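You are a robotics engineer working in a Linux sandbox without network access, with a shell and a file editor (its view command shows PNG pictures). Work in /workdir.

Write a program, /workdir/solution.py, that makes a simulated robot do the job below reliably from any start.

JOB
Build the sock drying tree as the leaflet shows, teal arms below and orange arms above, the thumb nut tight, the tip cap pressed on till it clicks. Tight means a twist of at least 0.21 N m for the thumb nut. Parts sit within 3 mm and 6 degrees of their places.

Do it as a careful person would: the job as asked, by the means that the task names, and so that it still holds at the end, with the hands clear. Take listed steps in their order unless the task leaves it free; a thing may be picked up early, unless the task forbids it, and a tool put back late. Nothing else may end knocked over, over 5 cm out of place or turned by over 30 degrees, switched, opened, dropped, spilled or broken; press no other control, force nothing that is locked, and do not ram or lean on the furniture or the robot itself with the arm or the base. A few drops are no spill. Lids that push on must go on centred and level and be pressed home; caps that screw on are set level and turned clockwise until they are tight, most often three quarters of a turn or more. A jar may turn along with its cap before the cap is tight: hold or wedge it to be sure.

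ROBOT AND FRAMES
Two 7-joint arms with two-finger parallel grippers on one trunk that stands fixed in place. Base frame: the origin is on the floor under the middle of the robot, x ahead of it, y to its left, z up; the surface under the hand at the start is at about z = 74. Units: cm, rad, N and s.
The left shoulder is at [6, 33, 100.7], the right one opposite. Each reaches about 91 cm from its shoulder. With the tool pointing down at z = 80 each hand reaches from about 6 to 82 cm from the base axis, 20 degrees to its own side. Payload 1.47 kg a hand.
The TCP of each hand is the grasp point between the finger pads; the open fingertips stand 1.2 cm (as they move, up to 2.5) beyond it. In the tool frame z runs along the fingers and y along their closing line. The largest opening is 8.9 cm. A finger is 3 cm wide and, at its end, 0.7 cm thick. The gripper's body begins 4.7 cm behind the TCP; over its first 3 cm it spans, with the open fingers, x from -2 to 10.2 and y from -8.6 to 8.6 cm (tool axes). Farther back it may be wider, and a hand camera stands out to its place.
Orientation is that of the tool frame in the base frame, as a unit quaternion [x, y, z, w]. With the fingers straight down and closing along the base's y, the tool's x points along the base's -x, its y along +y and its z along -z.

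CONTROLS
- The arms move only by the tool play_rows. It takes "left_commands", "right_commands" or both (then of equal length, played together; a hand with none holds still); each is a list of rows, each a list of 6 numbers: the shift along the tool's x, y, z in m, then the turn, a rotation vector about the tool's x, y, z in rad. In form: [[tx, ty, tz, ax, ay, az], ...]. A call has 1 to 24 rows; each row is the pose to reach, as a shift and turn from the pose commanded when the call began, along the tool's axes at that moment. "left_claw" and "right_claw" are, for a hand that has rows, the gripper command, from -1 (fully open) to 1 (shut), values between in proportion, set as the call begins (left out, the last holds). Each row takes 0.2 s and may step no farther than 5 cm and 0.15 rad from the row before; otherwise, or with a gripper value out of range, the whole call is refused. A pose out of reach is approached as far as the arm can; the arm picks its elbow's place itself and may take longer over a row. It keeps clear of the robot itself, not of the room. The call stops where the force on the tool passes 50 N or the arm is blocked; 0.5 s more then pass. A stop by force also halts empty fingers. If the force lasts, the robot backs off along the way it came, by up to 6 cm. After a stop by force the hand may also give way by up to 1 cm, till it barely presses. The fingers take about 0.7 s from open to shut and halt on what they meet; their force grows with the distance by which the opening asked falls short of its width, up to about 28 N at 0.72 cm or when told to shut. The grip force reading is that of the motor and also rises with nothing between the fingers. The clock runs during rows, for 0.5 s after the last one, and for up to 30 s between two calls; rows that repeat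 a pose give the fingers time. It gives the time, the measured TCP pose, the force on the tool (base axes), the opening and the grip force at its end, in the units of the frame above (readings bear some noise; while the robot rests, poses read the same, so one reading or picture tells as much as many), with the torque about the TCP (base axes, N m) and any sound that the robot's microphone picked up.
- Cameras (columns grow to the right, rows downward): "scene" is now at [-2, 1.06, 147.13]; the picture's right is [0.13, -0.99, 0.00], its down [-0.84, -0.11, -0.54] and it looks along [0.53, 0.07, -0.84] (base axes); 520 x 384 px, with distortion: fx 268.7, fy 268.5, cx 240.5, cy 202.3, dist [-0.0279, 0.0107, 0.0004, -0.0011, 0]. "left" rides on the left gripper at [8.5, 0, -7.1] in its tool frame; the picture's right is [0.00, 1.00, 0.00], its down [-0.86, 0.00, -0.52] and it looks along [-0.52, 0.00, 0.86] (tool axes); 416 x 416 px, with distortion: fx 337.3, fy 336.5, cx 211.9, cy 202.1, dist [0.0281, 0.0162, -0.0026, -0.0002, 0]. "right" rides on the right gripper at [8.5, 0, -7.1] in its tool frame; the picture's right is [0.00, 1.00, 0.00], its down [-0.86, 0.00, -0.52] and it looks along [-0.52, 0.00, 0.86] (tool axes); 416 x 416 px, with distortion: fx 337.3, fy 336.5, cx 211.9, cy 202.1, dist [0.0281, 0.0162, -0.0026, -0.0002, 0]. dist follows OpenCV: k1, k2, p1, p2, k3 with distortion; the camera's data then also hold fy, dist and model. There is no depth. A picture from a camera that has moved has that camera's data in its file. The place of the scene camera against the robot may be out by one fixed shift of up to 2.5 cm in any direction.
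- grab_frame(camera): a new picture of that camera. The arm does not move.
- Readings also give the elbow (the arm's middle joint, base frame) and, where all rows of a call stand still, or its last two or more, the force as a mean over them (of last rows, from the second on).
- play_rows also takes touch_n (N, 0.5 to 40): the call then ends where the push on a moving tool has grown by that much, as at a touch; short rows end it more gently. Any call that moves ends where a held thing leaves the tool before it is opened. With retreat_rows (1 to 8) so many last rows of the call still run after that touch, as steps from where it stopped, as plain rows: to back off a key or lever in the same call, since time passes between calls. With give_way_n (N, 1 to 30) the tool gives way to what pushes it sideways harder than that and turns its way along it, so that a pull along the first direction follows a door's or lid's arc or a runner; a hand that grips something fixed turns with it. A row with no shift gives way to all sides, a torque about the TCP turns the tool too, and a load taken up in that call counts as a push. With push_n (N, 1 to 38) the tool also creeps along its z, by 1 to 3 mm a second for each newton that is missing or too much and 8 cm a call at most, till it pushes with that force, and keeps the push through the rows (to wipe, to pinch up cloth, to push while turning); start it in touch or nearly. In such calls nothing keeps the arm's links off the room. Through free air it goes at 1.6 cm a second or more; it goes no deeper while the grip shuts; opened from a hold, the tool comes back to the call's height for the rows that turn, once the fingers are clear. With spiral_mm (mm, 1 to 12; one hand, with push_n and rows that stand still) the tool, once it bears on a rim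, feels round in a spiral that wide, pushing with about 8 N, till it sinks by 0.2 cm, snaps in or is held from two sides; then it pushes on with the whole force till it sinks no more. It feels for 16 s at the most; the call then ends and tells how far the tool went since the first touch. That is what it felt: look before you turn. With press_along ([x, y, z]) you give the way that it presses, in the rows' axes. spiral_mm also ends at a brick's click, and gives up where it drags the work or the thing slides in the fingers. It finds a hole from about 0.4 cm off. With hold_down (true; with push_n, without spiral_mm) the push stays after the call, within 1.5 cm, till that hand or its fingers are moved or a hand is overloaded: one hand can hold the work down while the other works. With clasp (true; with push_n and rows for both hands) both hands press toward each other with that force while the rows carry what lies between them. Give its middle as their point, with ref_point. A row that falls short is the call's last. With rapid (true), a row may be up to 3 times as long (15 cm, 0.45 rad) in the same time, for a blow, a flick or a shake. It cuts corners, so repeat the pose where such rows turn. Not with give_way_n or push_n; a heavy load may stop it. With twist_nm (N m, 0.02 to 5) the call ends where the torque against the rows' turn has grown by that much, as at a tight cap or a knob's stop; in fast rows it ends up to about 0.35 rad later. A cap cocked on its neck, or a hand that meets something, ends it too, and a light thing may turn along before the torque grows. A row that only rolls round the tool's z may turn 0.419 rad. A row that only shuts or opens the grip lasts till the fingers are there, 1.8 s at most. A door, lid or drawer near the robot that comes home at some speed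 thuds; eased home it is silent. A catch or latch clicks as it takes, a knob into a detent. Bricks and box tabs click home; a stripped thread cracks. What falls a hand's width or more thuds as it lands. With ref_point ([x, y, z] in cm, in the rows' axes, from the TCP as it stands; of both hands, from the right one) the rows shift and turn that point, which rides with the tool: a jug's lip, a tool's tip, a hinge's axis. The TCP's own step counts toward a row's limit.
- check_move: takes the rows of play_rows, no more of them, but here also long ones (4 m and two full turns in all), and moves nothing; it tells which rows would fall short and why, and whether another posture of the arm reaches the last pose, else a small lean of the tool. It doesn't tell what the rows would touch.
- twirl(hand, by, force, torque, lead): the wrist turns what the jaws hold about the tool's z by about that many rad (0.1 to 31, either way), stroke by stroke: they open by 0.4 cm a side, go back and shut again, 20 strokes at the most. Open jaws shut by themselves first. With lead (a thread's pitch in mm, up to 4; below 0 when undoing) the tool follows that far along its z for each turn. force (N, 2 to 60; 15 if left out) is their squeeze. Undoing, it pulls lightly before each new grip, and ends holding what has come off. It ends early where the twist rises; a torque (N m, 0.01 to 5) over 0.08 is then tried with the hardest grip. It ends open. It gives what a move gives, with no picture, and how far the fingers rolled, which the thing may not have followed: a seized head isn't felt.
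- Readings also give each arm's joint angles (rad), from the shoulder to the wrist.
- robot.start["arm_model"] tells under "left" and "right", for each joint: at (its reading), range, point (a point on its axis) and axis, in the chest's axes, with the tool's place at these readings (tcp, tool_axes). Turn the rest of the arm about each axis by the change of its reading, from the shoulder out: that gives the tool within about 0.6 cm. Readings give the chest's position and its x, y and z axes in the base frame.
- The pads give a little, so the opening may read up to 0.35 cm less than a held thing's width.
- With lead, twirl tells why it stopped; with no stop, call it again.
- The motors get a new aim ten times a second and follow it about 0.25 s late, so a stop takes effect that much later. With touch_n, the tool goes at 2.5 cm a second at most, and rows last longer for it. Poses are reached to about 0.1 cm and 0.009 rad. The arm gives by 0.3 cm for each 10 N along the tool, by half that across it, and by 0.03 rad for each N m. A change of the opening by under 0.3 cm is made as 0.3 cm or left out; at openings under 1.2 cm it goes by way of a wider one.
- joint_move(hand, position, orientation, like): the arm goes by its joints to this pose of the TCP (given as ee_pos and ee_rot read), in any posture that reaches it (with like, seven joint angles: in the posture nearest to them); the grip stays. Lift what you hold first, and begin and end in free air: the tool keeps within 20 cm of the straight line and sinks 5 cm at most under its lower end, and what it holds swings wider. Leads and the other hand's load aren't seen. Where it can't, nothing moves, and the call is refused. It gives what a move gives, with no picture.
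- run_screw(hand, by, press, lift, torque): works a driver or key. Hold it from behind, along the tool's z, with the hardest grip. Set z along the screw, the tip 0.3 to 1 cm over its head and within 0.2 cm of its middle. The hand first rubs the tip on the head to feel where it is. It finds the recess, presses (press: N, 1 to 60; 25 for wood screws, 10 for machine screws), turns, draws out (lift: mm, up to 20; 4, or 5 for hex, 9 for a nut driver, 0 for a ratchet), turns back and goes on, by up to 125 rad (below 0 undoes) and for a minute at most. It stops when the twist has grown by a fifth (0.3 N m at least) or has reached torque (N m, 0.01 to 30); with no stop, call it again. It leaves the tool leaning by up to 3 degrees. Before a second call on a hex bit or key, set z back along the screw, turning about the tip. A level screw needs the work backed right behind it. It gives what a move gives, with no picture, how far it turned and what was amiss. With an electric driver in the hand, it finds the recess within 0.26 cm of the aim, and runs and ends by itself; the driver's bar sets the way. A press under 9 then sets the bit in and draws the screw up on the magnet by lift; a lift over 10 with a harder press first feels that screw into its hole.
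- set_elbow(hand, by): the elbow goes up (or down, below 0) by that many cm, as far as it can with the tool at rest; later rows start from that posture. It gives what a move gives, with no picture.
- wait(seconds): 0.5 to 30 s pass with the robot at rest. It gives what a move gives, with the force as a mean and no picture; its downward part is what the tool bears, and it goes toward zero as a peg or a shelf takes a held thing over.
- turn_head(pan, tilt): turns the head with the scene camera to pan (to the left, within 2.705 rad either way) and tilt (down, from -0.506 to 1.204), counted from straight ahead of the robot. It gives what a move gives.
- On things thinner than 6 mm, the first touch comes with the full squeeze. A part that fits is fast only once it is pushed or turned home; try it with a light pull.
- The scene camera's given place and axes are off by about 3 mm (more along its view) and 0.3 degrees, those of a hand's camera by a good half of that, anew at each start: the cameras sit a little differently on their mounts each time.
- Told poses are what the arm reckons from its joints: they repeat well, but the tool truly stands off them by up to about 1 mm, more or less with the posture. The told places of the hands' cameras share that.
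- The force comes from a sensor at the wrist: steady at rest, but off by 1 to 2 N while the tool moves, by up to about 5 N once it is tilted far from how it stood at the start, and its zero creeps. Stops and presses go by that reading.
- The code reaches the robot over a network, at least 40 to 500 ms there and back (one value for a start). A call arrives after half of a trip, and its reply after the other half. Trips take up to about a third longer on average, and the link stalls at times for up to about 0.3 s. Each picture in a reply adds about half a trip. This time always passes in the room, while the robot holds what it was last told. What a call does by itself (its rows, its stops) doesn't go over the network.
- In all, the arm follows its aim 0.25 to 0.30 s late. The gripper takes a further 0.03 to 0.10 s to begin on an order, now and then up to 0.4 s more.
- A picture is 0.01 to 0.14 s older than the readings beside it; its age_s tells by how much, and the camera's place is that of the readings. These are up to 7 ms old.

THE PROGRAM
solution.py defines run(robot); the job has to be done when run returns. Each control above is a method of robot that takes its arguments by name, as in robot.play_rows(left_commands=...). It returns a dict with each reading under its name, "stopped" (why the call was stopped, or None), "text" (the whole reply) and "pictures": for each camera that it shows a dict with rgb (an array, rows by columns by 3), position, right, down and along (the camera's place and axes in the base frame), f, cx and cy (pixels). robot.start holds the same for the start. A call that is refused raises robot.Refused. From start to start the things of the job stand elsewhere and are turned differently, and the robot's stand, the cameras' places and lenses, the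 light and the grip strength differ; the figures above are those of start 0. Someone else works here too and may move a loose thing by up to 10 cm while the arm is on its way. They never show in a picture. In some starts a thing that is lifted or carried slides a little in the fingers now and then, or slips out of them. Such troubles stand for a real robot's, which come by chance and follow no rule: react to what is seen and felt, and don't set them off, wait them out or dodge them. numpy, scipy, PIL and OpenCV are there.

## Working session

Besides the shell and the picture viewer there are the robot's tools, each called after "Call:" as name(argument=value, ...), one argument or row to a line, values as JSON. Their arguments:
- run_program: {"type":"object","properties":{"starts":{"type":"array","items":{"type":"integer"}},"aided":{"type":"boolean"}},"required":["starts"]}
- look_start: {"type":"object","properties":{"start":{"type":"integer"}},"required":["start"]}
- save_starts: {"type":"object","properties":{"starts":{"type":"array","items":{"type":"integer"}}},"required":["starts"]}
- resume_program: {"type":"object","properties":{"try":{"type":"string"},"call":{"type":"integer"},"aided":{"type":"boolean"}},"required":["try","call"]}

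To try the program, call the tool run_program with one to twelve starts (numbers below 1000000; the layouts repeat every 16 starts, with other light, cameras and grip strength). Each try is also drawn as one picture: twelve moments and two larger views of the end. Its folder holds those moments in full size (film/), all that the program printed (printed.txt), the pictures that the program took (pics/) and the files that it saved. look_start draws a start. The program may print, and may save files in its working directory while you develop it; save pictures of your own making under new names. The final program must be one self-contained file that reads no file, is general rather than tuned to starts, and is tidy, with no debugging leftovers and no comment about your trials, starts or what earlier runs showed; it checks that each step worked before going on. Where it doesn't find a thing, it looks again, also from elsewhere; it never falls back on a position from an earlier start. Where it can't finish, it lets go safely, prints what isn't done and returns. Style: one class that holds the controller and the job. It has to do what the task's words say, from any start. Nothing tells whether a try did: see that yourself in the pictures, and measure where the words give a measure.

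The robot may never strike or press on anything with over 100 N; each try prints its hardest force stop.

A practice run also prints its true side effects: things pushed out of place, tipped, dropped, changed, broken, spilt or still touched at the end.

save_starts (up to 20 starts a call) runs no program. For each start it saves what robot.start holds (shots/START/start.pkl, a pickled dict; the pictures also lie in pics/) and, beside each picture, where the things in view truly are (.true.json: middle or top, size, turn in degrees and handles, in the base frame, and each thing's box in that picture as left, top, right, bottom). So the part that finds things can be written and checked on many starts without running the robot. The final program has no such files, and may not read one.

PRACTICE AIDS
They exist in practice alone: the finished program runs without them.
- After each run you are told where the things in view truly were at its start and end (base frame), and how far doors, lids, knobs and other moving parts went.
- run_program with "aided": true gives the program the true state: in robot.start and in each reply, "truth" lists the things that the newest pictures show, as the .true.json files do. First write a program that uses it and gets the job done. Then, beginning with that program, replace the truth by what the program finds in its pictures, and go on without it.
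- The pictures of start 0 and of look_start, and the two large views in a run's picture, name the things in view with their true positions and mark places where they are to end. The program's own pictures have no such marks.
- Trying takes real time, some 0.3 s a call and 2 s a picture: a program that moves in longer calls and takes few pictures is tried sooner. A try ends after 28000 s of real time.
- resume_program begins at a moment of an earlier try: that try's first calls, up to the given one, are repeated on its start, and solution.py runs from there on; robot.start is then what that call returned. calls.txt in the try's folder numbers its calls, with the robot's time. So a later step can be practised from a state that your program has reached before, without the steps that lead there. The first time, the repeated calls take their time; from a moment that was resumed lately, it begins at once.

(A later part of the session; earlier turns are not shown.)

```bash
cd /workdir && cat src/c_motion.py
```

```text
class SockTree:
    """The controller of both arms and the job that they do."""

    def __init__(self, robot):
        self.robot = robot
        self.reply = robot.start
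        self.model = robot.start["arm_model"]
        self.chest = pose(robot.start["chest position"], np.array(robot.start["chest axes"]).T)
        self.aim = {hand: self.tool(hand) for hand in SIDE}
        self.mount = {hand: inverse(self.tool(hand)) @ make_view(robot.start["pictures"][hand]).told for hand in SIDE}
        self.mount_error = {hand: np.eye(4) for hand in SIDE}
        self.held = {hand: None for hand in SIDE}
        self.white = {}
        self.ground = [block([-80, -120, 60], [150, 120, BOARD_TOP + POLE_TOP + 0.5])]
        self.room = [s for hand in SIDE for s in placed([drum(9, -40, 11)], self.chest @ pose(self.model[hand]["point"][0]))]
        self.room += placed([drum(8, -40, 55)], self.chest @ pose(-X * 5))
        self.leaflet = []
        self.board = self.stand = None
        self.parts = [Record(name=name, shape=SHAPES[name], pose=None, seat=None, seen=False, fitted=False, misses=[]) for name in STEPS]
        self.clicks, self.twist_borne = 0, 0.0
        self.random = np.random.default_rng(0)

    # ---------------------------------------------------------------- readings

    def tool(self, hand):
        return pose(self.reply[hand + "_ee_pos"], Rotation.from_quat(self.reply[hand + "_ee_rot"]).as_matrix())

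    def joints(self, hand):
        return np.array(self.reply[hand + "_joint angles"])

    def gap(self, hand):
        return self.reply[hand + "_finger_gap"]

    def force(self, hand):
        return np.array(self.reply[hand + "_contact_force"])

    # -------------------------------------------------------------- kinematics

    def forward(self, hand, joints):
        """The tool's pose at these joint angles, and a point and the axis of each joint."""
        model, t, points, axes = self.model[hand], self.chest, [], []
        for point, axis, change in zip(np.array(model["point"]), np.array(model["axis"]), joints - model["at"]):
            points.append(apply(t, point))
            axes.append(t[:3, :3] @ axis)
            rotation = cv2.Rodrigues(axis * change)[0]
            t = t @ pose(point - rotation @ point, rotation)
        return t @ pose(model["tcp"], np.array(model["tool_axes"]).T), np.array(points), np.array(axes)

    def solve(self, hand, goal, joints):
        """The joint angles for the goal that are come to from these, or None if it is out of reach."""
        ends = np.array(self.model[hand]["range"]).T
        low, high = ends + [[0.12], [-0.12]]
        low[3], high[3] = 0.55, 2.7
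        low, high, joints = np.where(joints < low, ends[0] - 0.02, low), np.where(joints > high, ends[1] + 0.02, high), joints.copy()
        for _ in range(40):
            t, points, axes = self.forward(hand, joints)
            error = (step_between(t, goal).reshape(2, 3) @ t[:3, :3].T).ravel() / [30, 30, 30, 1, 1, 1]
            if np.linalg.norm(error) < 0.003:
                joints[6] = (joints[6] + math.pi) % (2 * math.pi) - math.pi
                return joints if low[6] < joints[6] < high[6] else None
            jacobian = np.vstack([np.cross(axes, t[:3, 3] - points).T / 30, axes.T])
            roll = error[3:] @ axes[6]
            if abs(roll) > 0.5:
                joints[6] += roll
                continue
            change = jacobian.T @ np.linalg.solve(jacobian @ jacobian.T + 0.002 * np.eye(6), error)
            joints += change / max(1, np.abs(change).max() / 0.25)
            joints[:6] = joints[:6].clip(low[:6], high[:6])
        return None

    def easy_posture(self, hand, goal):
        """The joint angles for the goal with the elbow up."""
        model = self.model[hand]
        x, y, _ = apply(inverse(self.chest) @ goal, [0, 0, -24.7]) - model["point"][0]
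        return self.solve(hand, goal, np.array([math.atan2(y, max(x, 10)) * model["axis"][0][2], -0.2, 0, 2.0, 0, 1.35, -2.5]))

    def arm_balls(self, hand, joints):
        """The elbow, the forearm, which bulges to one side at both its ends, and the wrist."""
        tool, points, axes = self.forward(hand, joints)
        axes = axes * SIDE[hand]
        forearm = points[5] + np.array([[25, 0], [21, 0], [17, 0], [13, 0], [9, 4], [5, 5], [0, 4.5], [0, -1]]) @ axes[4:6]
        wrist = [*np.linspace(points[5], apply(tool, -Z * 24.7), 4), *apply(tool, np.linspace(-Z * 26.5, -Z * 17, 5))]
        return np.array([[*points[3], 11], [*(forearm[0] + 6 * axes[3]), 6], *([*centre, 5] for centre in [*forearm, *wrist])])

    # ---------------------------------------------------------------- planning

    def things(self, *without):
        """The solids of the stand, the leaflet and the parts, wherever they are."""
        solids = ([] if self.stand is None else placed(STAND.solids, self.stand)) + self.leaflet
        for part in self.parts:
            if part.pose is not None and not any(part is other for other in without):
                solids += placed(part.shape.solids, part.pose)
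        return solids

    def screens(self, part):
        """All that may hide the part in a picture or be taken for it. The tray's floor is taken only for grey and white."""
        return self.things(part)[0 if part.shape.colour in ("grey", "white") else 1:]

    def world(self, hand, *without):
        """All that this hand must keep clear of."""
        other, part = OTHER[hand], self.held[OTHER[hand]]
        load = [] if part is None or part.pose is not None else placed(part.shape.solids, part.grip)
        points = self.forward(other, self.joints(other))[1]
        links = [rod(points[1] - Z * 27, points[1], 10), rod(points[1], points[3], 10), rod(points[3], points[5], 8)]
        return stack(self.ground + self.room + self.things(*without) + links + placed(hand_solids(self.gap(other)) + load, self.aim[other]))

    def load_balls(self, hand):
        """The hand and what it holds, in the tool frame."""
        balls, part = hand_balls(self.gap(hand)), self.held[hand]
        return balls if part is None else np.vstack([balls, moved(part.shape.balls, part.grip)])

    def sweep(self, hand, start, end):
        """The tool's poses on the way between two postures, close enough for one row each."""
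        count = 1
        while True:
            poses = [self.forward(hand, q)[0] for q in np.linspace(start, end, count + 1)]
            worst = max(max(distance / 3.5, angle / 7.2) for distance, angle in map(apart, poses, poses[1:]))
            if worst <= 1:
                return poses[1:]
            count = math.ceil(count * worst)

    def detours(self, hand, start, goal):
        """Lists of poses to go by, the simplest first."""
        shoulder = self.forward(hand, self.joints(hand))[1][0]

        def over(t, z, inward):
            position = t[:3, 3] + unit((shoulder - t[:3, 3]) * [1, 1, 0]) * inward
            return pose([*position[:2], max(z, position[2])], t[:3, :3])

        yield []
        for z, inward in itertools.product((92, 100, 106, 112), (0, 8)):
            yield from ([over(start, z, inward)], [over(goal, z, inward)], [over(start, z, inward), over(goal, z, inward)])
        for back in (6, 12):
            near = [t @ pose(-Z * back) for t in (start, goal)]
            yield [near[0], *(over(t, 108, 0) for t in near), near[1]]
        for distance, heading in itertools.product((4, 9, 14), range(0, 360, 30)):
            near = pose(turn(Z, heading) @ X * distance) @ start
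            yield [near, over(near, 108, 0), over(goal, 108, 0)]
        for _ in range(60):
            near = [pose(self.random.uniform([-8, -8, 0], [8, 8, 8])) @ t @ pose(-Z * self.random.uniform(0, 8)) for t in (start, goal)]
            high = [over(t, self.random.uniform(100, 116), self.random.uniform(0, 15)) for t in near]
            yield [near[0], *high, near[1]]

    def routes(self, hand, start, posture, goal):
        """Lists of poses that lead the hand and its load through free air from the start, with the arm in this posture, to the goal."""
        world, load = self.world(hand), self.load_balls(hand)
        ends = [(t[:3, 3], clearance(moved(load, t), world)) for t in (start, goal)]
        if ends[1][1] < 0.2 or self.solve(hand, goal, posture) is None and self.easy_posture(hand, goal) is None:
            return

        def free(t, spare):
            margin = min(spare, *(gap - 0.3 + 0.15 * np.linalg.norm(t[:3, 3] - end) for end, gap in ends))
            return clearance(moved(load, t), world) > margin

        for spare, stops in itertools.product((1.5, 0.6), self.detours(hand, start, goal)):
            joints, path = posture, []
            for stop in [*stops, goal]:
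                target = self.solve(hand, stop, joints)
                if target is None:
                    break
                poses = self.sweep(hand, joints, target)
                if not all(free(t, spare) for t in poses):
                    break
                joints, path = target, path + poses + [stop]
            else:
                postures = self.drift(hand, path, posture)
                if len(postures) > len(path) and self.arm_clear(hand, postures, world):
                    yield path

    def route(self, hand, goal):
        """The simplest route on which the robot itself finds that the arm gets through, or None."""
        for path in itertools.islice(self.routes(hand, self.aim[hand], self.joints(hand), goal), 6):
            steps = [step_between(self.aim[hand], t) for t in path[::-math.ceil(len(path) / 24)][::-1]]
            try:
                verdict = self.robot.check_move(**{hand + "_commands": as_rows(steps)})["text"]
            except self.robot.Refused:
                self.note("check refused", at=goal[:3, 3])
                continue
            if "short" not in verdict:
                return path
            self.note("out of reach", at=goal[:3, 3], rows=len(steps), text=verdict)
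        return None

    def drift(self, hand, path, joints=None):
        """The arm's posture now, or the one given, and those that it drifts to as it follows the path, as far as it reaches."""
        postures = [self.joints(hand) if joints is None else joints]
        for t in path:
            joints = self.solve(hand, t, postures[-1])
            if joints is None:
                break
            postures.append(joints)
        return postures

    def arm_clear(self, hand, postures, world):
        """Tells whether the arm stays clear, or comes clear, as it goes through these postures."""
        least = clearance(self.arm_balls(hand, postures[0]), world) - 0.3
        return all(clearance(self.arm_balls(hand, q), world) > min(0, least + 0.25 * k) for k, q in enumerate(postures))

    # ------------------------------------------------------------------ motion

    def send(self, hand, steps, gap=None, **options):
        """Plays steps from the hand's aim as one call; tells whether the tool got to the last one."""
        call = {hand + "_commands": as_rows(steps), **options}
        if gap is not None:
            call[hand + "_claw"] = float(np.clip(1 - 2 * gap / WIDEST, -1, 1))
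        self.reply = self.robot.play_rows(**call)
        self.clicks += sum(line.startswith("heard") and ("snap" in line or "click" in line) for line in self.reply["text"].splitlines())
        goal = self.aim[hand] @ step_pose(steps[-1])
        distance, angle = apart(self.tool(hand), goal)
        in_step = not self.reply["stopped"] and "push_n" not in options and distance < 0.17 and angle < 1
        self.aim[hand] = goal if in_step else self.tool(hand)
        return not self.reply["stopped"] and distance < 0.4 and angle < 2

    def play(self, hand, poses, gap=None, **options):
        """Moves the tool through the poses; tells whether it got to the last one."""
        return all(self.send(hand, [step_between(self.aim[hand], t) for t in poses[first:first + 22]], gap, **options)
                   for first in range(0, len(poses), 22))

    def roll(self, hand, angle, pitch=0.0, **options):
        """Turns the tool about its own axis, along a thread of this pitch."""
        count = max(1, math.ceil(abs(angle) / 0.4))
        return self.send(hand, [[0, 0, pitch * a / (2 * math.pi), 0, 0, a] for a in np.linspace(0, angle, count + 1)[1:]], **options)

    def trim(self, hand, goal):
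        """Goes to the goal, and makes up for what the readings say is missing."""
        if not self.line(hand, goal):
            return False
        error = goal[:3, 3] - self.tool(hand)[:3, 3]
        return np.abs(error[:2]).max() < 0.055 or self.shift(hand, error)

    def line(self, hand, goal, pace=3.0, **options):
        return self.play(hand, straight(self.aim[hand], goal, pace), **options)

    def shift(self, hand, offset, pace=3.0, **options):
        return self.line(hand, pose(offset) @ self.aim[hand], pace, **options)

    def set_gap(self, hand, gap):
        if abs(self.gap(hand) - gap) > 0.3 or gap == 0:
            self.play(hand, [self.aim[hand]] * 3, gap)

    def follow(self, hand, path, may_relax=False):
        """Plays the path, feeling its way where there is little room, for as long as the arm's true posture allows; tells whether it got to the end.

        A twisted upper arm may swing the elbow either way. So it goes toward such a posture by short pieces, and breaks off to untwist if it may.
        """
        world, load, path = self.world(hand), self.load_balls(hand), [self.aim[hand], *path]

        def room(t):
            return clearance(moved(load, t), world)

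        path = [t for a, b in zip(path, path[1:]) for t in straight(a, b, max(1, 2.4 * min(room(a), room(b))))]
        while path:
            twisted = any(abs(posture[2]) > 1 for posture in self.drift(hand, path))
            if twisted and may_relax and abs(self.joints(hand)[2]) > 0.5 and self.relax(hand):
                return False
            tight, poses = next(itertools.groupby(path[:5 if twisted else 22], lambda t: room(t) < 1))
            piece = list(poses)
            path = path[len(piece):]
            if not self.play(hand, piece, **({"touch_n": 7} if tight else {})) or not self.arm_clear(hand, self.drift(hand, path), world):
                self.note("follow ended", left=len(path), joints=self.joints(hand), tight=tight, why=self.reply["stopped"], at=self.tool(hand)[:3, 3])
                return False
        return True

    def travel(self, hand, goal):
        """Takes the hand to the goal on a checked path; tells whether it got there. Where it meets something, it goes a step back."""
        for attempt in range(5):
            path = self.route(hand, goal)
            if path is None and self.relax(hand):
                path = self.route(hand, goal)
            if path is None and self.come_near(hand, goal):
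                path = self.route(hand, goal)
            if path is None:
                return False
            trail = [self.aim[hand], *path]
            if self.follow(hand, path, may_relax=attempt < 2):
                return True
            if self.reply["stopped"] or np.linalg.norm(self.force(hand)) > 12:
                self.line(hand, trail[np.argmin([sum(apart(self.aim[hand], t)) for t in path])], 1.0)
                return False
        return False

    def come_near(self, hand, goal):
        """Goes to a place high over the goal from which the arm in its easy posture gets there; tells whether it did."""
        for roll in (50, -50):
            stage = pose(Z * max(0, 112 - goal[2, 3])) @ goal @ spin(Z, roll)
            posture = self.easy_posture(hand, stage)
            if posture is not None and any(self.routes(hand, stage, posture, goal)) and (path := self.route(hand, stage)):
                self.note("come near", at=goal[:3, 3])
                if not self.follow(hand, path):
                    return False
                self.relax(hand)
                return True
        return False

    def relax(self, hand):
        """Brings the elbow back to its easy place if there is room for it; tells whether it did."""
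        t = self.aim[hand]
        posture = self.easy_posture(hand, t)
        if posture is None or not 0.2 < np.abs(posture - self.joints(hand)).max() < 3:
            return False
        world, load = self.world(hand), self.load_balls(hand)
        least = min(2, clearance(self.arm_balls(hand, self.joints(hand)), world) - 0.3)
        for q in np.linspace(self.joints(hand), posture, 12):
            if clearance(moved(load, self.forward(hand, q)[0]), world) < 2 or clearance(self.arm_balls(hand, q), world) < least:
                return False
        try:
            self.reply = self.robot.joint_move(hand=hand, position=t[:3, 3].tolist(), like=posture.tolist(),
                                               orientation=Rotation.from_matrix(t[:3, :3]).as_quat().tolist())
        except self.robot.Refused:
            return False
        return True

    def park(self, hand):
        """Takes the hand out of the way, if need be by way of a high place where its elbow has room to swing."""
        home = pose([40, SIDE[hand] * 42, 112], turn(Z, SIDE[hand] * 60) @ DOWN)
        for _ in range(4):
            if apart(self.aim[hand], home)[0] < 1 or self.travel(hand, home):
                break
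            x, y, z, heading = self.random.uniform([32, 0, 114, 10], [44, 30, 122, 110])
            self.travel(hand, pose([x, SIDE[hand] * y, z], turn(Z, SIDE[hand] * heading) @ DOWN))
            self.note("unstick", hand=hand, joints=self.joints(hand), at=self.tool(hand)[:3, 3])
        self.relax(hand)

    # ----------------------------------------------------------------- looking

    def look(self, camera):
        """A picture, which knows where the fingers and what they hold are in the way."""
        view = make_view(self.robot.grab_frame(camera=camera)["pictures"][camera])
        if camera in SIDE:
            view.hand, view.tool = camera, view.told @ inverse(self.mount[camera])
            view.frame = view.told @ self.mount_error[camera]
            view.fingers = placed([block(np.subtract(low, 0.08), np.add(high, 0.08)) for low, high in finger_boxes(self.gap(camera))], view.tool)
            if self.held[camera] is not None:
                view.load = placed(self.held[camera].shape.solids, view.tool @ self.held[camera].grip)
            if camera in self.white:
                sort_colours(view, self.white[camera])
        return view

    def viewpoint(self, hand, target, distance, heading, slant, aside=8.0):
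        """The tool pose at which the camera sees the target from this heading, slanting from straight down."""
        sight = turn(Z, heading) @ turn(Y, -slant)
        camera = pose(target + sight @ Z * distance, sight @ turn(Y, -aside) @ np.array([Y, X, -Z]).T)
        return camera @ inverse(self.mount[hand])
```

```bash
cd /workdir && cat src/e_job.py
```

```text
    # ---------------------------------------------------------------- grasping

    def fitted(self):
        return [part for part in self.parts if part.fitted]

    def middle(self, part):
        return apply(part.pose, part.shape.solids[0].frame[:3, 3])

    def seats(self, part):
        """The poses in which the part may end in the tree."""
        level = self.stand @ pose(Z * LEVELS[len(self.fitted())])
        if part.shape.kind == "arm":
            sockets = [level @ socket @ pose(-Z * 0.8) for socket in SHAPES[part.shape.colour + " hub"].sockets]
            return [t for t in sockets if all(np.linalg.norm(t[:3, 3] - other.pose[:3, 3]) > 1 for other in self.fitted())]
        step = 90 if part.shape.kind == "hub" else 15
        return [level @ pose(Z * part.shape.height / 2, turn(Z, a)) for a in range(0, 360, step)]

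    def rests(self, part, near):
        """Poses, at a few places, in which the part can stand or lie free on the board, away from the tree; they hover a little."""
        obstacles, board, found = stack(self.ground[2:] + self.things(part)), self.ground[1], []
        for roll in {"arm": (0, 90, -90, 180), "spacer": (0, 90), "cap": (0, 90, 180)}.get(part.shape.kind, (0,)):
            lay, options = spin(X, roll) @ inverse(part.shape.solids[0].frame), []
            balls, hover = moved(part.shape.balls, lay), 0.7 if roll == 90 and part.shape.kind == "cap" else 0.25
            lay = pose(Z * (hover - (balls[:, 2] - balls[:, 3]).min())) @ lay
            for x, y, heading in itertools.product(range(-12, 11, 2), range(-35, 36, 2), range(0, 360, 45)):
                spot = self.board @ pose([x, y, 0], turn(Z, heading))
                balls, place = moved(part.shape.balls, spot @ lay), spot[:3, 3]
                on_board = (np.abs(balls[:, :2] - board.frame[:2, 3]) < board.half[:2] - 1).all()
                if on_board and np.linalg.norm(balls[:, :2] - self.stand[:2, 3], axis=1).min() > 16 and (room := clearance(balls, obstacles)) > 0.8:
                    cramped = max(0, 32 - (place[0] - self.chest[0, 3])) + 2 * max(0, 24 - np.linalg.norm(place - self.stand[:3, 3]))
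                    options.append(Record(cost=0.03 * np.linalg.norm(place - near) + 0.1 * cramped - min(3.5, room), place=place, pose=spot @ lay))
            options.sort(key=lambda option: option.cost)
            options = [option for option in options if option.cost < options[0].cost + 1.5]
            for _ in range(4):
                found += [option.pose for option in options if np.linalg.norm(option.place - options[0].place) < 7][:8]
                options = [option for option in options if np.linalg.norm(option.place - options[0].place) >= 7]
        return found

    def on_pole(self, seat):
        return np.linalg.norm(seat[:2, 3] - self.stand[:2, 3]) < 1

    def entry(self, part, seat):
        """The part's pose just over its way in."""
        if self.on_pole(seat):
            return pose([*seat[:2, 3], self.stand[2, 3] + POLE_TOP + part.shape.height / 2 + 0.8], seat[:3, :3])
        return pose(Z * 2.0) @ seat

    def descent(self, part, seat):
        """How far the part slides down from its entry. A nut stops where its thread begins."""
        return (self.entry(part, seat) - seat)[2, 3] - THREAD_LENGTH * (part.shape.kind == "nut" and self.on_pole(seat))

    def lowest(self, tool, balls, world, travel):
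        """How far the tool can go straight down, up to travel, before the hand comes too close to something."""
        for depth in np.arange(0.3, travel + 0.3, 0.3):
            if clearance(moved(balls, pose(-Z * min(depth, travel)) @ tool), world) < 0.3:
                return depth - 0.3
        return travel

    def arm_depth(self, hand, travel):
        """How far the hand can go straight down from here, up to travel, before the wrist or the arm comes too close to something."""
        world, joints = stack(self.ground + self.things()), self.joints(hand)
        least = min(2, 0.5 * clearance(self.arm_balls(hand, joints), world) - 0.1)
        for depth in np.arange(1, travel + 1):
            joints = self.solve(hand, pose(-Z * min(depth, travel)) @ self.aim[hand], joints)
            if joints is None:
                break
            if clearance(self.arm_balls(hand, joints), world) < min(least, 0.2 * depth):
                return depth - 1
        return travel

    def way_in(self, hand, part, grasp, seats, world):
        """The cost of the seat that is easiest to fill with this grasp and that seat, or None."""
        balls, options = hand_balls(grasp.width + 1.0), []
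        ways = [np.linalg.norm((seat - (self.aim[hand] if part.pose is None else part.pose))[:2, 3]) for seat in seats]
        for k in np.argsort(ways):
            seat, detour = seats[k], 0.03 * (ways[k] - min(ways))
            if any(cost < detour for cost, _ in options):
                break
            tool, needed = self.entry(part, seat) @ grasp.tool, min(self.descent(part, seat), LEAD_IN)
            room = clearance(moved(balls, tool), world)
            if room > 0.6:
                room = min(clearance(moved(balls, pose(-Z * depth) @ tool), world) for depth in np.linspace(0, needed, 8))
            if room < 0.3 or self.lowest(tool, balls, world, needed) < needed:
                continue
            posture = self.easy_posture(hand, tool)
            if posture is not None and self.solve(hand, pose(Z * 2) @ tool, posture) is not None:
                shifts = [0 * Z, -Z * needed, -Z * needed - 5 * tool[:3, 2]]
                if min(clearance(moved(self.arm_balls(hand, posture), pose(shift)), world) for shift in shifts) > 1:
                    camera_below, upside_down = max(0, -tool[2, 0] - 0.5), seat[2, 2] < -0.7
                    options.append((detour + strain(posture) + 2 * max(0, 1.1 - room) + 3 * camera_below + 8 * upside_down, seat))
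        return min(options, key=lambda option: option[0], default=None)

    def plan(self, part, seats, rough=False):
        """The best hand, grasp and seat for the part as it lies, or None. Rough grasps only serve to move it aside."""
        hands = sorted(SIDE, key=lambda hand: -SIDE[hand] * part.pose[1, 3])
        world, obstacles = stack(self.ground + self.room + self.things(part)), stack(self.ground[2:] + self.things(part))
        body = stack(placed(part.shape.solids[:1], part.pose))
        options = []
        for flip, grasp in holds_on(part):
            tool = part.pose @ flip @ grasp.tool
            if tool[2, 2] < -0.2 and (rough or not grasp.rough):
                cost = grasp.cost + 3 * (1 + tool[2, 2])
                options += [(cost + 1.5 * k + staleness(part, hand, tool), hand, flip, grasp, tool) for k, hand in enumerate(hands)]
        best = None
        for cost, hand, flip, grasp, tool in sorted(options, key=lambda option: option[0]):
            if best is not None and cost > best.cost:
                break
            if clearance(moved(hand_balls(grasp.width), tool), world) < 0.1 or clearance(moved(hand_balls(grasp.width + 0.6), tool), body) < 0.1:
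                continue
            for spare in (1.8, 1.0):
                balls = hand_balls(grasp.width + spare)
                if min(clearance(moved(balls, tool @ pose(-Z * back)), world) for back in (0, 1, 2, 3.5, 5)) > 0.1:
                    break
            else:
                continue
            room = min(clearance(moved(balls, tool @ pose(-Z * back)), obstacles) for back in (0, 1, 2, 3.5, 5))
            cost += 2 * max(0, 1 - room) + 8 * max(0, 0.35 - room) + 1.8 - spare
            posture = self.easy_posture(hand, tool)
            if best is not None and cost > best.cost or posture is None or self.easy_posture(hand, tool @ pose(-Z * 5)) is None:
                continue
            if clearance(self.arm_balls(hand, posture), world) < 1:
                continue
            way = self.way_in(hand, part, grasp, seats, world)
            if way is not None and (best is None or cost + way[0] + strain(posture) < best.cost + 0.3):
                best = Record(cost=cost + way[0] + strain(posture) - 0.3, hand=hand, flip=flip, grasp=grasp,
                              gap=grasp.width + spare, seat=way[1])
        return best

    def add_close_views(self, views, shape, t, swing):
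        """Adds two clear pictures from new sides of the shape at pose t, by the nearer hand if it can. The first looks across an arm."""
        body, tall = placed(shape.solids, t)[0], [solid for solid in self.things(*self.loose()) if solid.frame[2, 3] > t[2, 3] + 3]
        middle, corners = body.frame[:3, 3], apply(body.frame, CUBE * body.half)

        def flaw(eye):
            alike = any(unit(eye - middle) @ unit(view.frame[:3, 3] - middle) > 0.93 for view in views)
            return alike + round(3 * hidden(corners, eye, tall).mean())

        for angle, slant in ((0, 35), (110, 22)):
            for hand in sorted(SIDE, key=lambda hand: -SIDE[hand] * middle[1]):
                heading = handy(hand, heading_of(t) + 90) if shape.kind == "arm" else SIDE[hand] * 110
                self.park(OTHER[hand])
                self.set_gap(hand, WIDEST)
                view = self.view_of(hand, middle, 22, heading + swing + SIDE[hand] * angle, slant, shape.kind == "arm" and not angle, flaw)
                if view is not None:
                    views.append(view)
                    break

    def inspect(self, part, again=True):
        """Looks at the part from close by and from several sides; gives the views if it is still about there."""
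        expected, middle, views = part.pose, self.middle(part), []
        for swing in (self.random.uniform(-30, 30) if part.misses else 0, self.random.uniform(140, 170)):
            self.add_close_views(views, part.shape, expected, swing)
            found = views and self.locate(part, views, middle[:2], 12, max(TABLE_TOP, middle[2] - 5.5))
            if found and found.sure:
                break
            self.note("unsure", name=part.name, views=len(views), score=found and found.score)
        if not found:
            part.pose = None
            return None
        if again and np.linalg.norm(self.middle(part) - middle) > 3:
            self.note("moved", name=part.name, by=self.middle(part) - middle)
            return self.inspect(part, False)
        self.review(views)
        if self.missing():
            self.look_again()
        return views if part.pose is not None else None

    def back_off(self, hand):
        """Draws the open hand straight back until it is well clear."""
        world, balls = self.world(hand), self.load_balls(hand)
        ways = [self.aim[hand] @ pose(-Z * back) for back in range(4, 16, 2)]
        now, *postures = self.drift(hand, ways)
        free = (t for t, q in zip(ways, postures) if clearance(moved(balls, t), world) > 1.5 and self.arm_clear(hand, [now, q], world))
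        self.line(hand, next(free, ways[0]), 2.0)

    def close_on(self, hand, tool, plan):
        """Goes in to the tool pose and shuts the fingers; tells whether they hold something of the right width."""
        if not self.arm_clear(hand, self.drift(hand, straight(self.aim[hand], tool, 2.0)), stack(self.ground + self.room + self.things())):
            self.note("arm in the way", joints=self.joints(hand))
            return False
        if self.line(hand, tool, 0.5, touch_n=5):
            self.set_gap(hand, 0)
            if abs(self.gap(hand) - plan.grasp.width) < 0.3:
                return True
            self.note("wrong width", gap=self.gap(hand))
            self.set_gap(hand, plan.gap)
        self.note("close failed", error=step_between(tool, self.tool(hand)), force=self.force(hand), stop=self.reply["stopped"])
        self.line(hand, tool @ pose(-Z * 5))
        return False

    def grab(self, part, plan, views):
        """Takes a last look at the part and shuts the hand on it; tells whether it is in the fingers."""
        hand, grasp, other = plan.hand, plan.grasp, OTHER[plan.hand]
        self.set_gap(hand, plan.gap)
        if not self.travel(hand, part.pose @ grasp.tool @ pose(-Z * 5)):
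            return False
        screens, view = self.screens(part) + placed(hand_solids(self.gap(other)), self.aim[other]), self.look(hand)
        check = fit([view], part.shape, part.pose, [0.15, 0.15, 0.15, 2, 2, 2], (10, 7, 5, 3, 2), screens)
        filled, seen, _ = coverage([view], [evidence(view, part.shape.colour, screens)], part.shape, check.pose)
        if check.count > 20 and check.match < 0.4 or seen > 1 and filled < min(0.5, 1.1 - check.match):
            self.note("not there", match=check.match, count=check.count, filled=filled, seen=seen)
            return False
        part.pose = settled(part.shape, fit([view, *views], part.shape, check.pose, [0.2, 0.2, 0.2, 2, 2, 2], (4, 3, 2, 1.5), screens).pose)
        tool = part.pose @ grasp.tool
        if grasp.rough and (hover := clearance(moved(hand_balls(grasp.width), tool), stack(self.ground[:2]))) < 0.5:
            tool = pose(-Z * hover) @ tool
        return self.close_on(hand, tool, plan)

    def take(self, part, plan):
        self.held[plan.hand], part.grip, part.grasp, part.pose = part, inverse(plan.grasp.tool), plan.grasp, None

    def headroom(self, hand, part):
        """How far to lift the part that the hand has shut on: off the pole, or as long as nothing is in the way."""
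        if self.on_pole(part.pose):
            return self.entry(part, part.pose)[2, 3] - part.pose[2, 3]
        world, fingers, body = self.world(hand, part), moved(hand_balls(self.gap(hand)), self.aim[hand]), moved(part.shape.balls, part.pose)
        lift, room = 0.5, -math.inf
        while lift < 4.5:
            higher = pose(Z * (lift + 0.5))
            before, room = room, clearance(moved(body, higher), world)
            if clearance(moved(fingers, higher), world) < 0.3 or room < min(1.0, before - 0.1):
                break
            lift += 0.5
        return lift

    def pick(self, part, plan, views):
        """Takes the part and lifts it; tells whether the hand now holds it."""
        hand = plan.hand
        part.pose = part.pose @ plan.flip
        part.misses.append((hand, part.pose @ plan.grasp.tool))
        self.note("pick", name=part.name, hand=hand, at=self.middle(part), grasp=plan.grasp.tool[:3, 3], tilt=round(math.degrees(math.acos(-plan.grasp.tool[2, 2]))), cost=plan.cost)
        self.park(OTHER[hand])
        if not self.grab(part, plan, [view for view in views if view.hand == hand]):
            return False
        lift = self.headroom(hand, part)
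        self.take(part, plan)
        self.shift(hand, Z * lift, 1.0)
        return self.holds(hand)

    def holds(self, hand):
        """Tells whether the hand still holds its part; one that has slipped out is expected below the hand."""
        part = self.held[hand]
        if part is not None and self.gap(hand) < 0.4:
            self.note("dropped", name=part.name, at=self.tool(hand)[:3, 3])
            self.held[hand], part.pose = None, self.tool(hand) @ part.grip
            part.pose[2, 3] = BOARD_TOP + 2
            self.back_off(hand)
        return self.held[hand] is not None

    def let_go(self, hand, seat):
        part = self.held[hand]
        self.set_gap(hand, self.gap(hand) + 1.2)
        self.held[hand], part.pose = None, seat
        self.back_off(hand)

    def check_grip(self, hand, from_side=False):
        """Measures how the part sits in the fingers, between which it may have slid or turned; gives the hand's own view."""
        part, view = self.held[hand], self.look(hand)
        view.load, pinch, guess = [], inverse(part.grasp.tool) @ part.grasp.pinch, view.tool @ part.grip
        views, spread, about = [view], [0.1, 0.05, 0.15, 0.3, 2, 2 if part.shape.kind == "hub" else 0.2], view.tool @ pinch
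        if part.grasp.rough:
            spread = [0.04, 0.04, 0.04, 3, 3, 3]
        if from_side:
            other = OTHER[hand]
            self.set_gap(other, WIDEST)
            side = self.view_of(other, about[:3, 3], 28, handy(other, heading_of(guess) + 90), 50, strict=True)
            self.park(other)
            if side is not None:
                side.load = placed(hand_solids(self.gap(hand)), view.tool)
                views.append(side)
        result = fit(views, part.shape, guess, spread, (8, 6, 4, 3, 2, 1.5), about=about)
        if result.match < 0.65:
            slides = itertools.product((0, -0.35, 0.35, -0.7, 0.7), (0, -0.3, 0.3, 0.6, 0.9, 1.2), (0, -4, 4, -9, 9, -15, 15))
            guesses = [view.tool @ pose([x, 0, z]) @ pinch @ spin(Y, a) @ inverse(pinch) @ part.grip for x, z, a in slides]
            slid = best_fit(views, part.shape, guesses, spread, about=about)
            result = slid if slid.match > result.match + 0.15 else result
        part.grip, part.grip_known = inverse(view.tool) @ result.pose, result.match > 0.52
        view.load = placed(part.shape.solids, result.pose)
        self.note("grip", views=len(views), match=result.match, count=result.count, change=step_between(inverse(part.grasp.tool), part.grip))
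        return view

    def held_way(self, hand, seats):
        """The one of these seats that is easiest to fill with the part as it is held, or None."""
        part = self.held[hand]
        way = self.way_in(hand, part, Record(tool=inverse(part.grip), width=self.gap(hand)), seats, self.world(hand))
        return None if way is None else way[1]

    def put_down(self, hand):
        """Sets the held part down gently on a free spot or, failing that, on whatever is below it."""
        part = self.held[hand]
        rests = self.rests(part, self.aim[hand][:3, 3])
        for attempt in range(4):
            rest = self.held_way(hand, rests) if self.holds(hand) else None
            if rest is not None and self.travel(hand, pose(Z * 4) @ rest @ inverse(part.grip)) and self.holds(hand):
                self.check_grip(hand)
                self.line(hand, pose(Z * 4) @ rest @ inverse(part.grip))
                if self.arm_depth(hand, 4) == 4:
                    break
            rests = [other for other in rests if other is not rest]
            if attempt == 0:
                self.park(hand)
        if self.holds(hand):
            depth = self.arm_depth(hand, self.lowest(self.aim[hand], self.load_balls(hand), self.world(hand), 45))
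            if self.shift(hand, -Z * (depth - 0.3), 1.0, touch_n=5):
                self.shift(hand, -Z * 1.1, 0.15, touch_n=3)
        if self.holds(hand):
            self.let_go(hand, self.tool(hand) @ part.grip)
            self.note("put down", name=part.name, at=self.middle(part))

    def effort(self, hand, tool, world):
        """The cost of holding the tool at this pose in free air, pointing away from the hand's own side."""
        if SIDE[hand] * tool[1, 2] > -0.25 or tool[2, 2] > 0.1 or clearance(moved(hand_balls(5), tool), world) < 3:
            return math.inf
        posture = self.easy_posture(hand, tool)
        if posture is None or self.solve(hand, tool @ pose(-Z * 6), posture) is None or clearance(self.arm_balls(hand, posture), world) < 3:
            return math.inf
        return strain(posture) + tool[2, 2]

    def meeting(self, giver, part):
        """The plan by which the other hand takes over the held arm and fits it, with the arm's pose for that; or None."""
        taker, world = OTHER[giver], stack(self.ground + self.room + self.things())
        holder = stack(placed(hand_solids(self.gap(giver) + 1.2), inverse(part.grip)))
        clear = (grasp for grasp in sorted(grasps(part.shape), key=lambda grasp: grasp.cost) if not grasp.rough and
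                 min(clearance(moved(hand_balls(2.8), grasp.tool @ pose(-Z * back)), holder) for back in (0, 2.5, 5)) > 0.6)
        ways = ((grasp, self.way_in(taker, part, grasp, self.seats(part), world)) for grasp in clear)
        ways = itertools.islice(((grasp, way) for grasp, way in ways if way is not None), 20)
        for grasp, (_, seat) in sorted(ways, key=lambda pair: pair[0].cost + pair[1][0])[:5]:
            options = []
            for x, y, z, heading, roll in itertools.product((-4, 4), (-24, -17, 0, 17, 24), (14, 22, 31), range(0, 360, 30), range(0, 360, 45)):
                t = self.board @ pose([x, y, z], turn(Z, heading) @ turn(X, roll)) @ inverse(part.shape.solids[0].frame)
                cost = 0.06 * z + self.effort(giver, t @ inverse(part.grip), world)
                if cost < math.inf and clearance(moved(part.shape.balls, t), world) > 3:
                    options.append((cost + self.effort(taker, t @ grasp.tool, world), t))
            cost, t = min(options, key=lambda option: option[0], default=(math.inf, None))
            if cost < math.inf:
                return Record(hand=taker, grasp=grasp, gap=2.8, seat=seat, place=t)
        return None

    def hand_over(self, giver):
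        """Passes the held arm to the other hand, which takes it by its bar; gives that hand's plan, or None."""
        part = self.held[giver]
        plan = self.meeting(giver, part)
        self.note("meeting", at=plan and plan.place[:3, 3], grasp=plan and plan.grasp.tool[:3, 3])
        if plan is None:
            return None
        self.travel(giver, plan.place @ inverse(part.grip))
        if not self.holds(giver) or apart(self.aim[giver] @ part.grip, plan.place)[0] > 4:
            return None
        view = self.check_grip(giver)
        part.pose, view.load = view.tool @ part.grip, []
        if not self.grab(part, plan, [view]):
            part.pose = None
            self.park(plan.hand)
            return None
        self.take(part, plan)
        self.set_gap(giver, self.gap(giver) + 1.2)
        self.held[giver] = None
        self.back_off(giver)
        self.park(giver)
        return plan if self.holds(plan.hand) else None

    def set_aside(self, part, views):
        """Moves the part to a free spot on the board; tells whether there was a way to take it."""
        plan = self.plan(part, self.rests(part, self.middle(part)), rough=True)
        if plan is not None and self.pick(part, plan, views):
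            self.put_down(plan.hand)
        return plan is not None

    def fetch(self, part, views):
        """Gets the part into a hand in a way that lets it be fitted, and gives the plan for that.

        If there is no such way yet, it moves the part or its neighbour to where there may be one, and gives None.
        """
        plan = self.plan(part, self.seats(part))
        if plan is not None:
            return plan if self.pick(part, plan, views) else None
        self.note("no plan", name=part.name, at=self.middle(part), axis=part.pose[:3, 2])
        first = self.plan(part, self.rests(part, self.middle(part)), rough=True)
        if first is None:
            part.misses += [(None, None)] * 2
            self.make_room(part)
        elif self.pick(part, first, views):
            plan = self.hand_over(first.hand) if part.shape.kind == "arm" else None
            if self.holds(first.hand):
                self.put_down(first.hand)
        return plan
```

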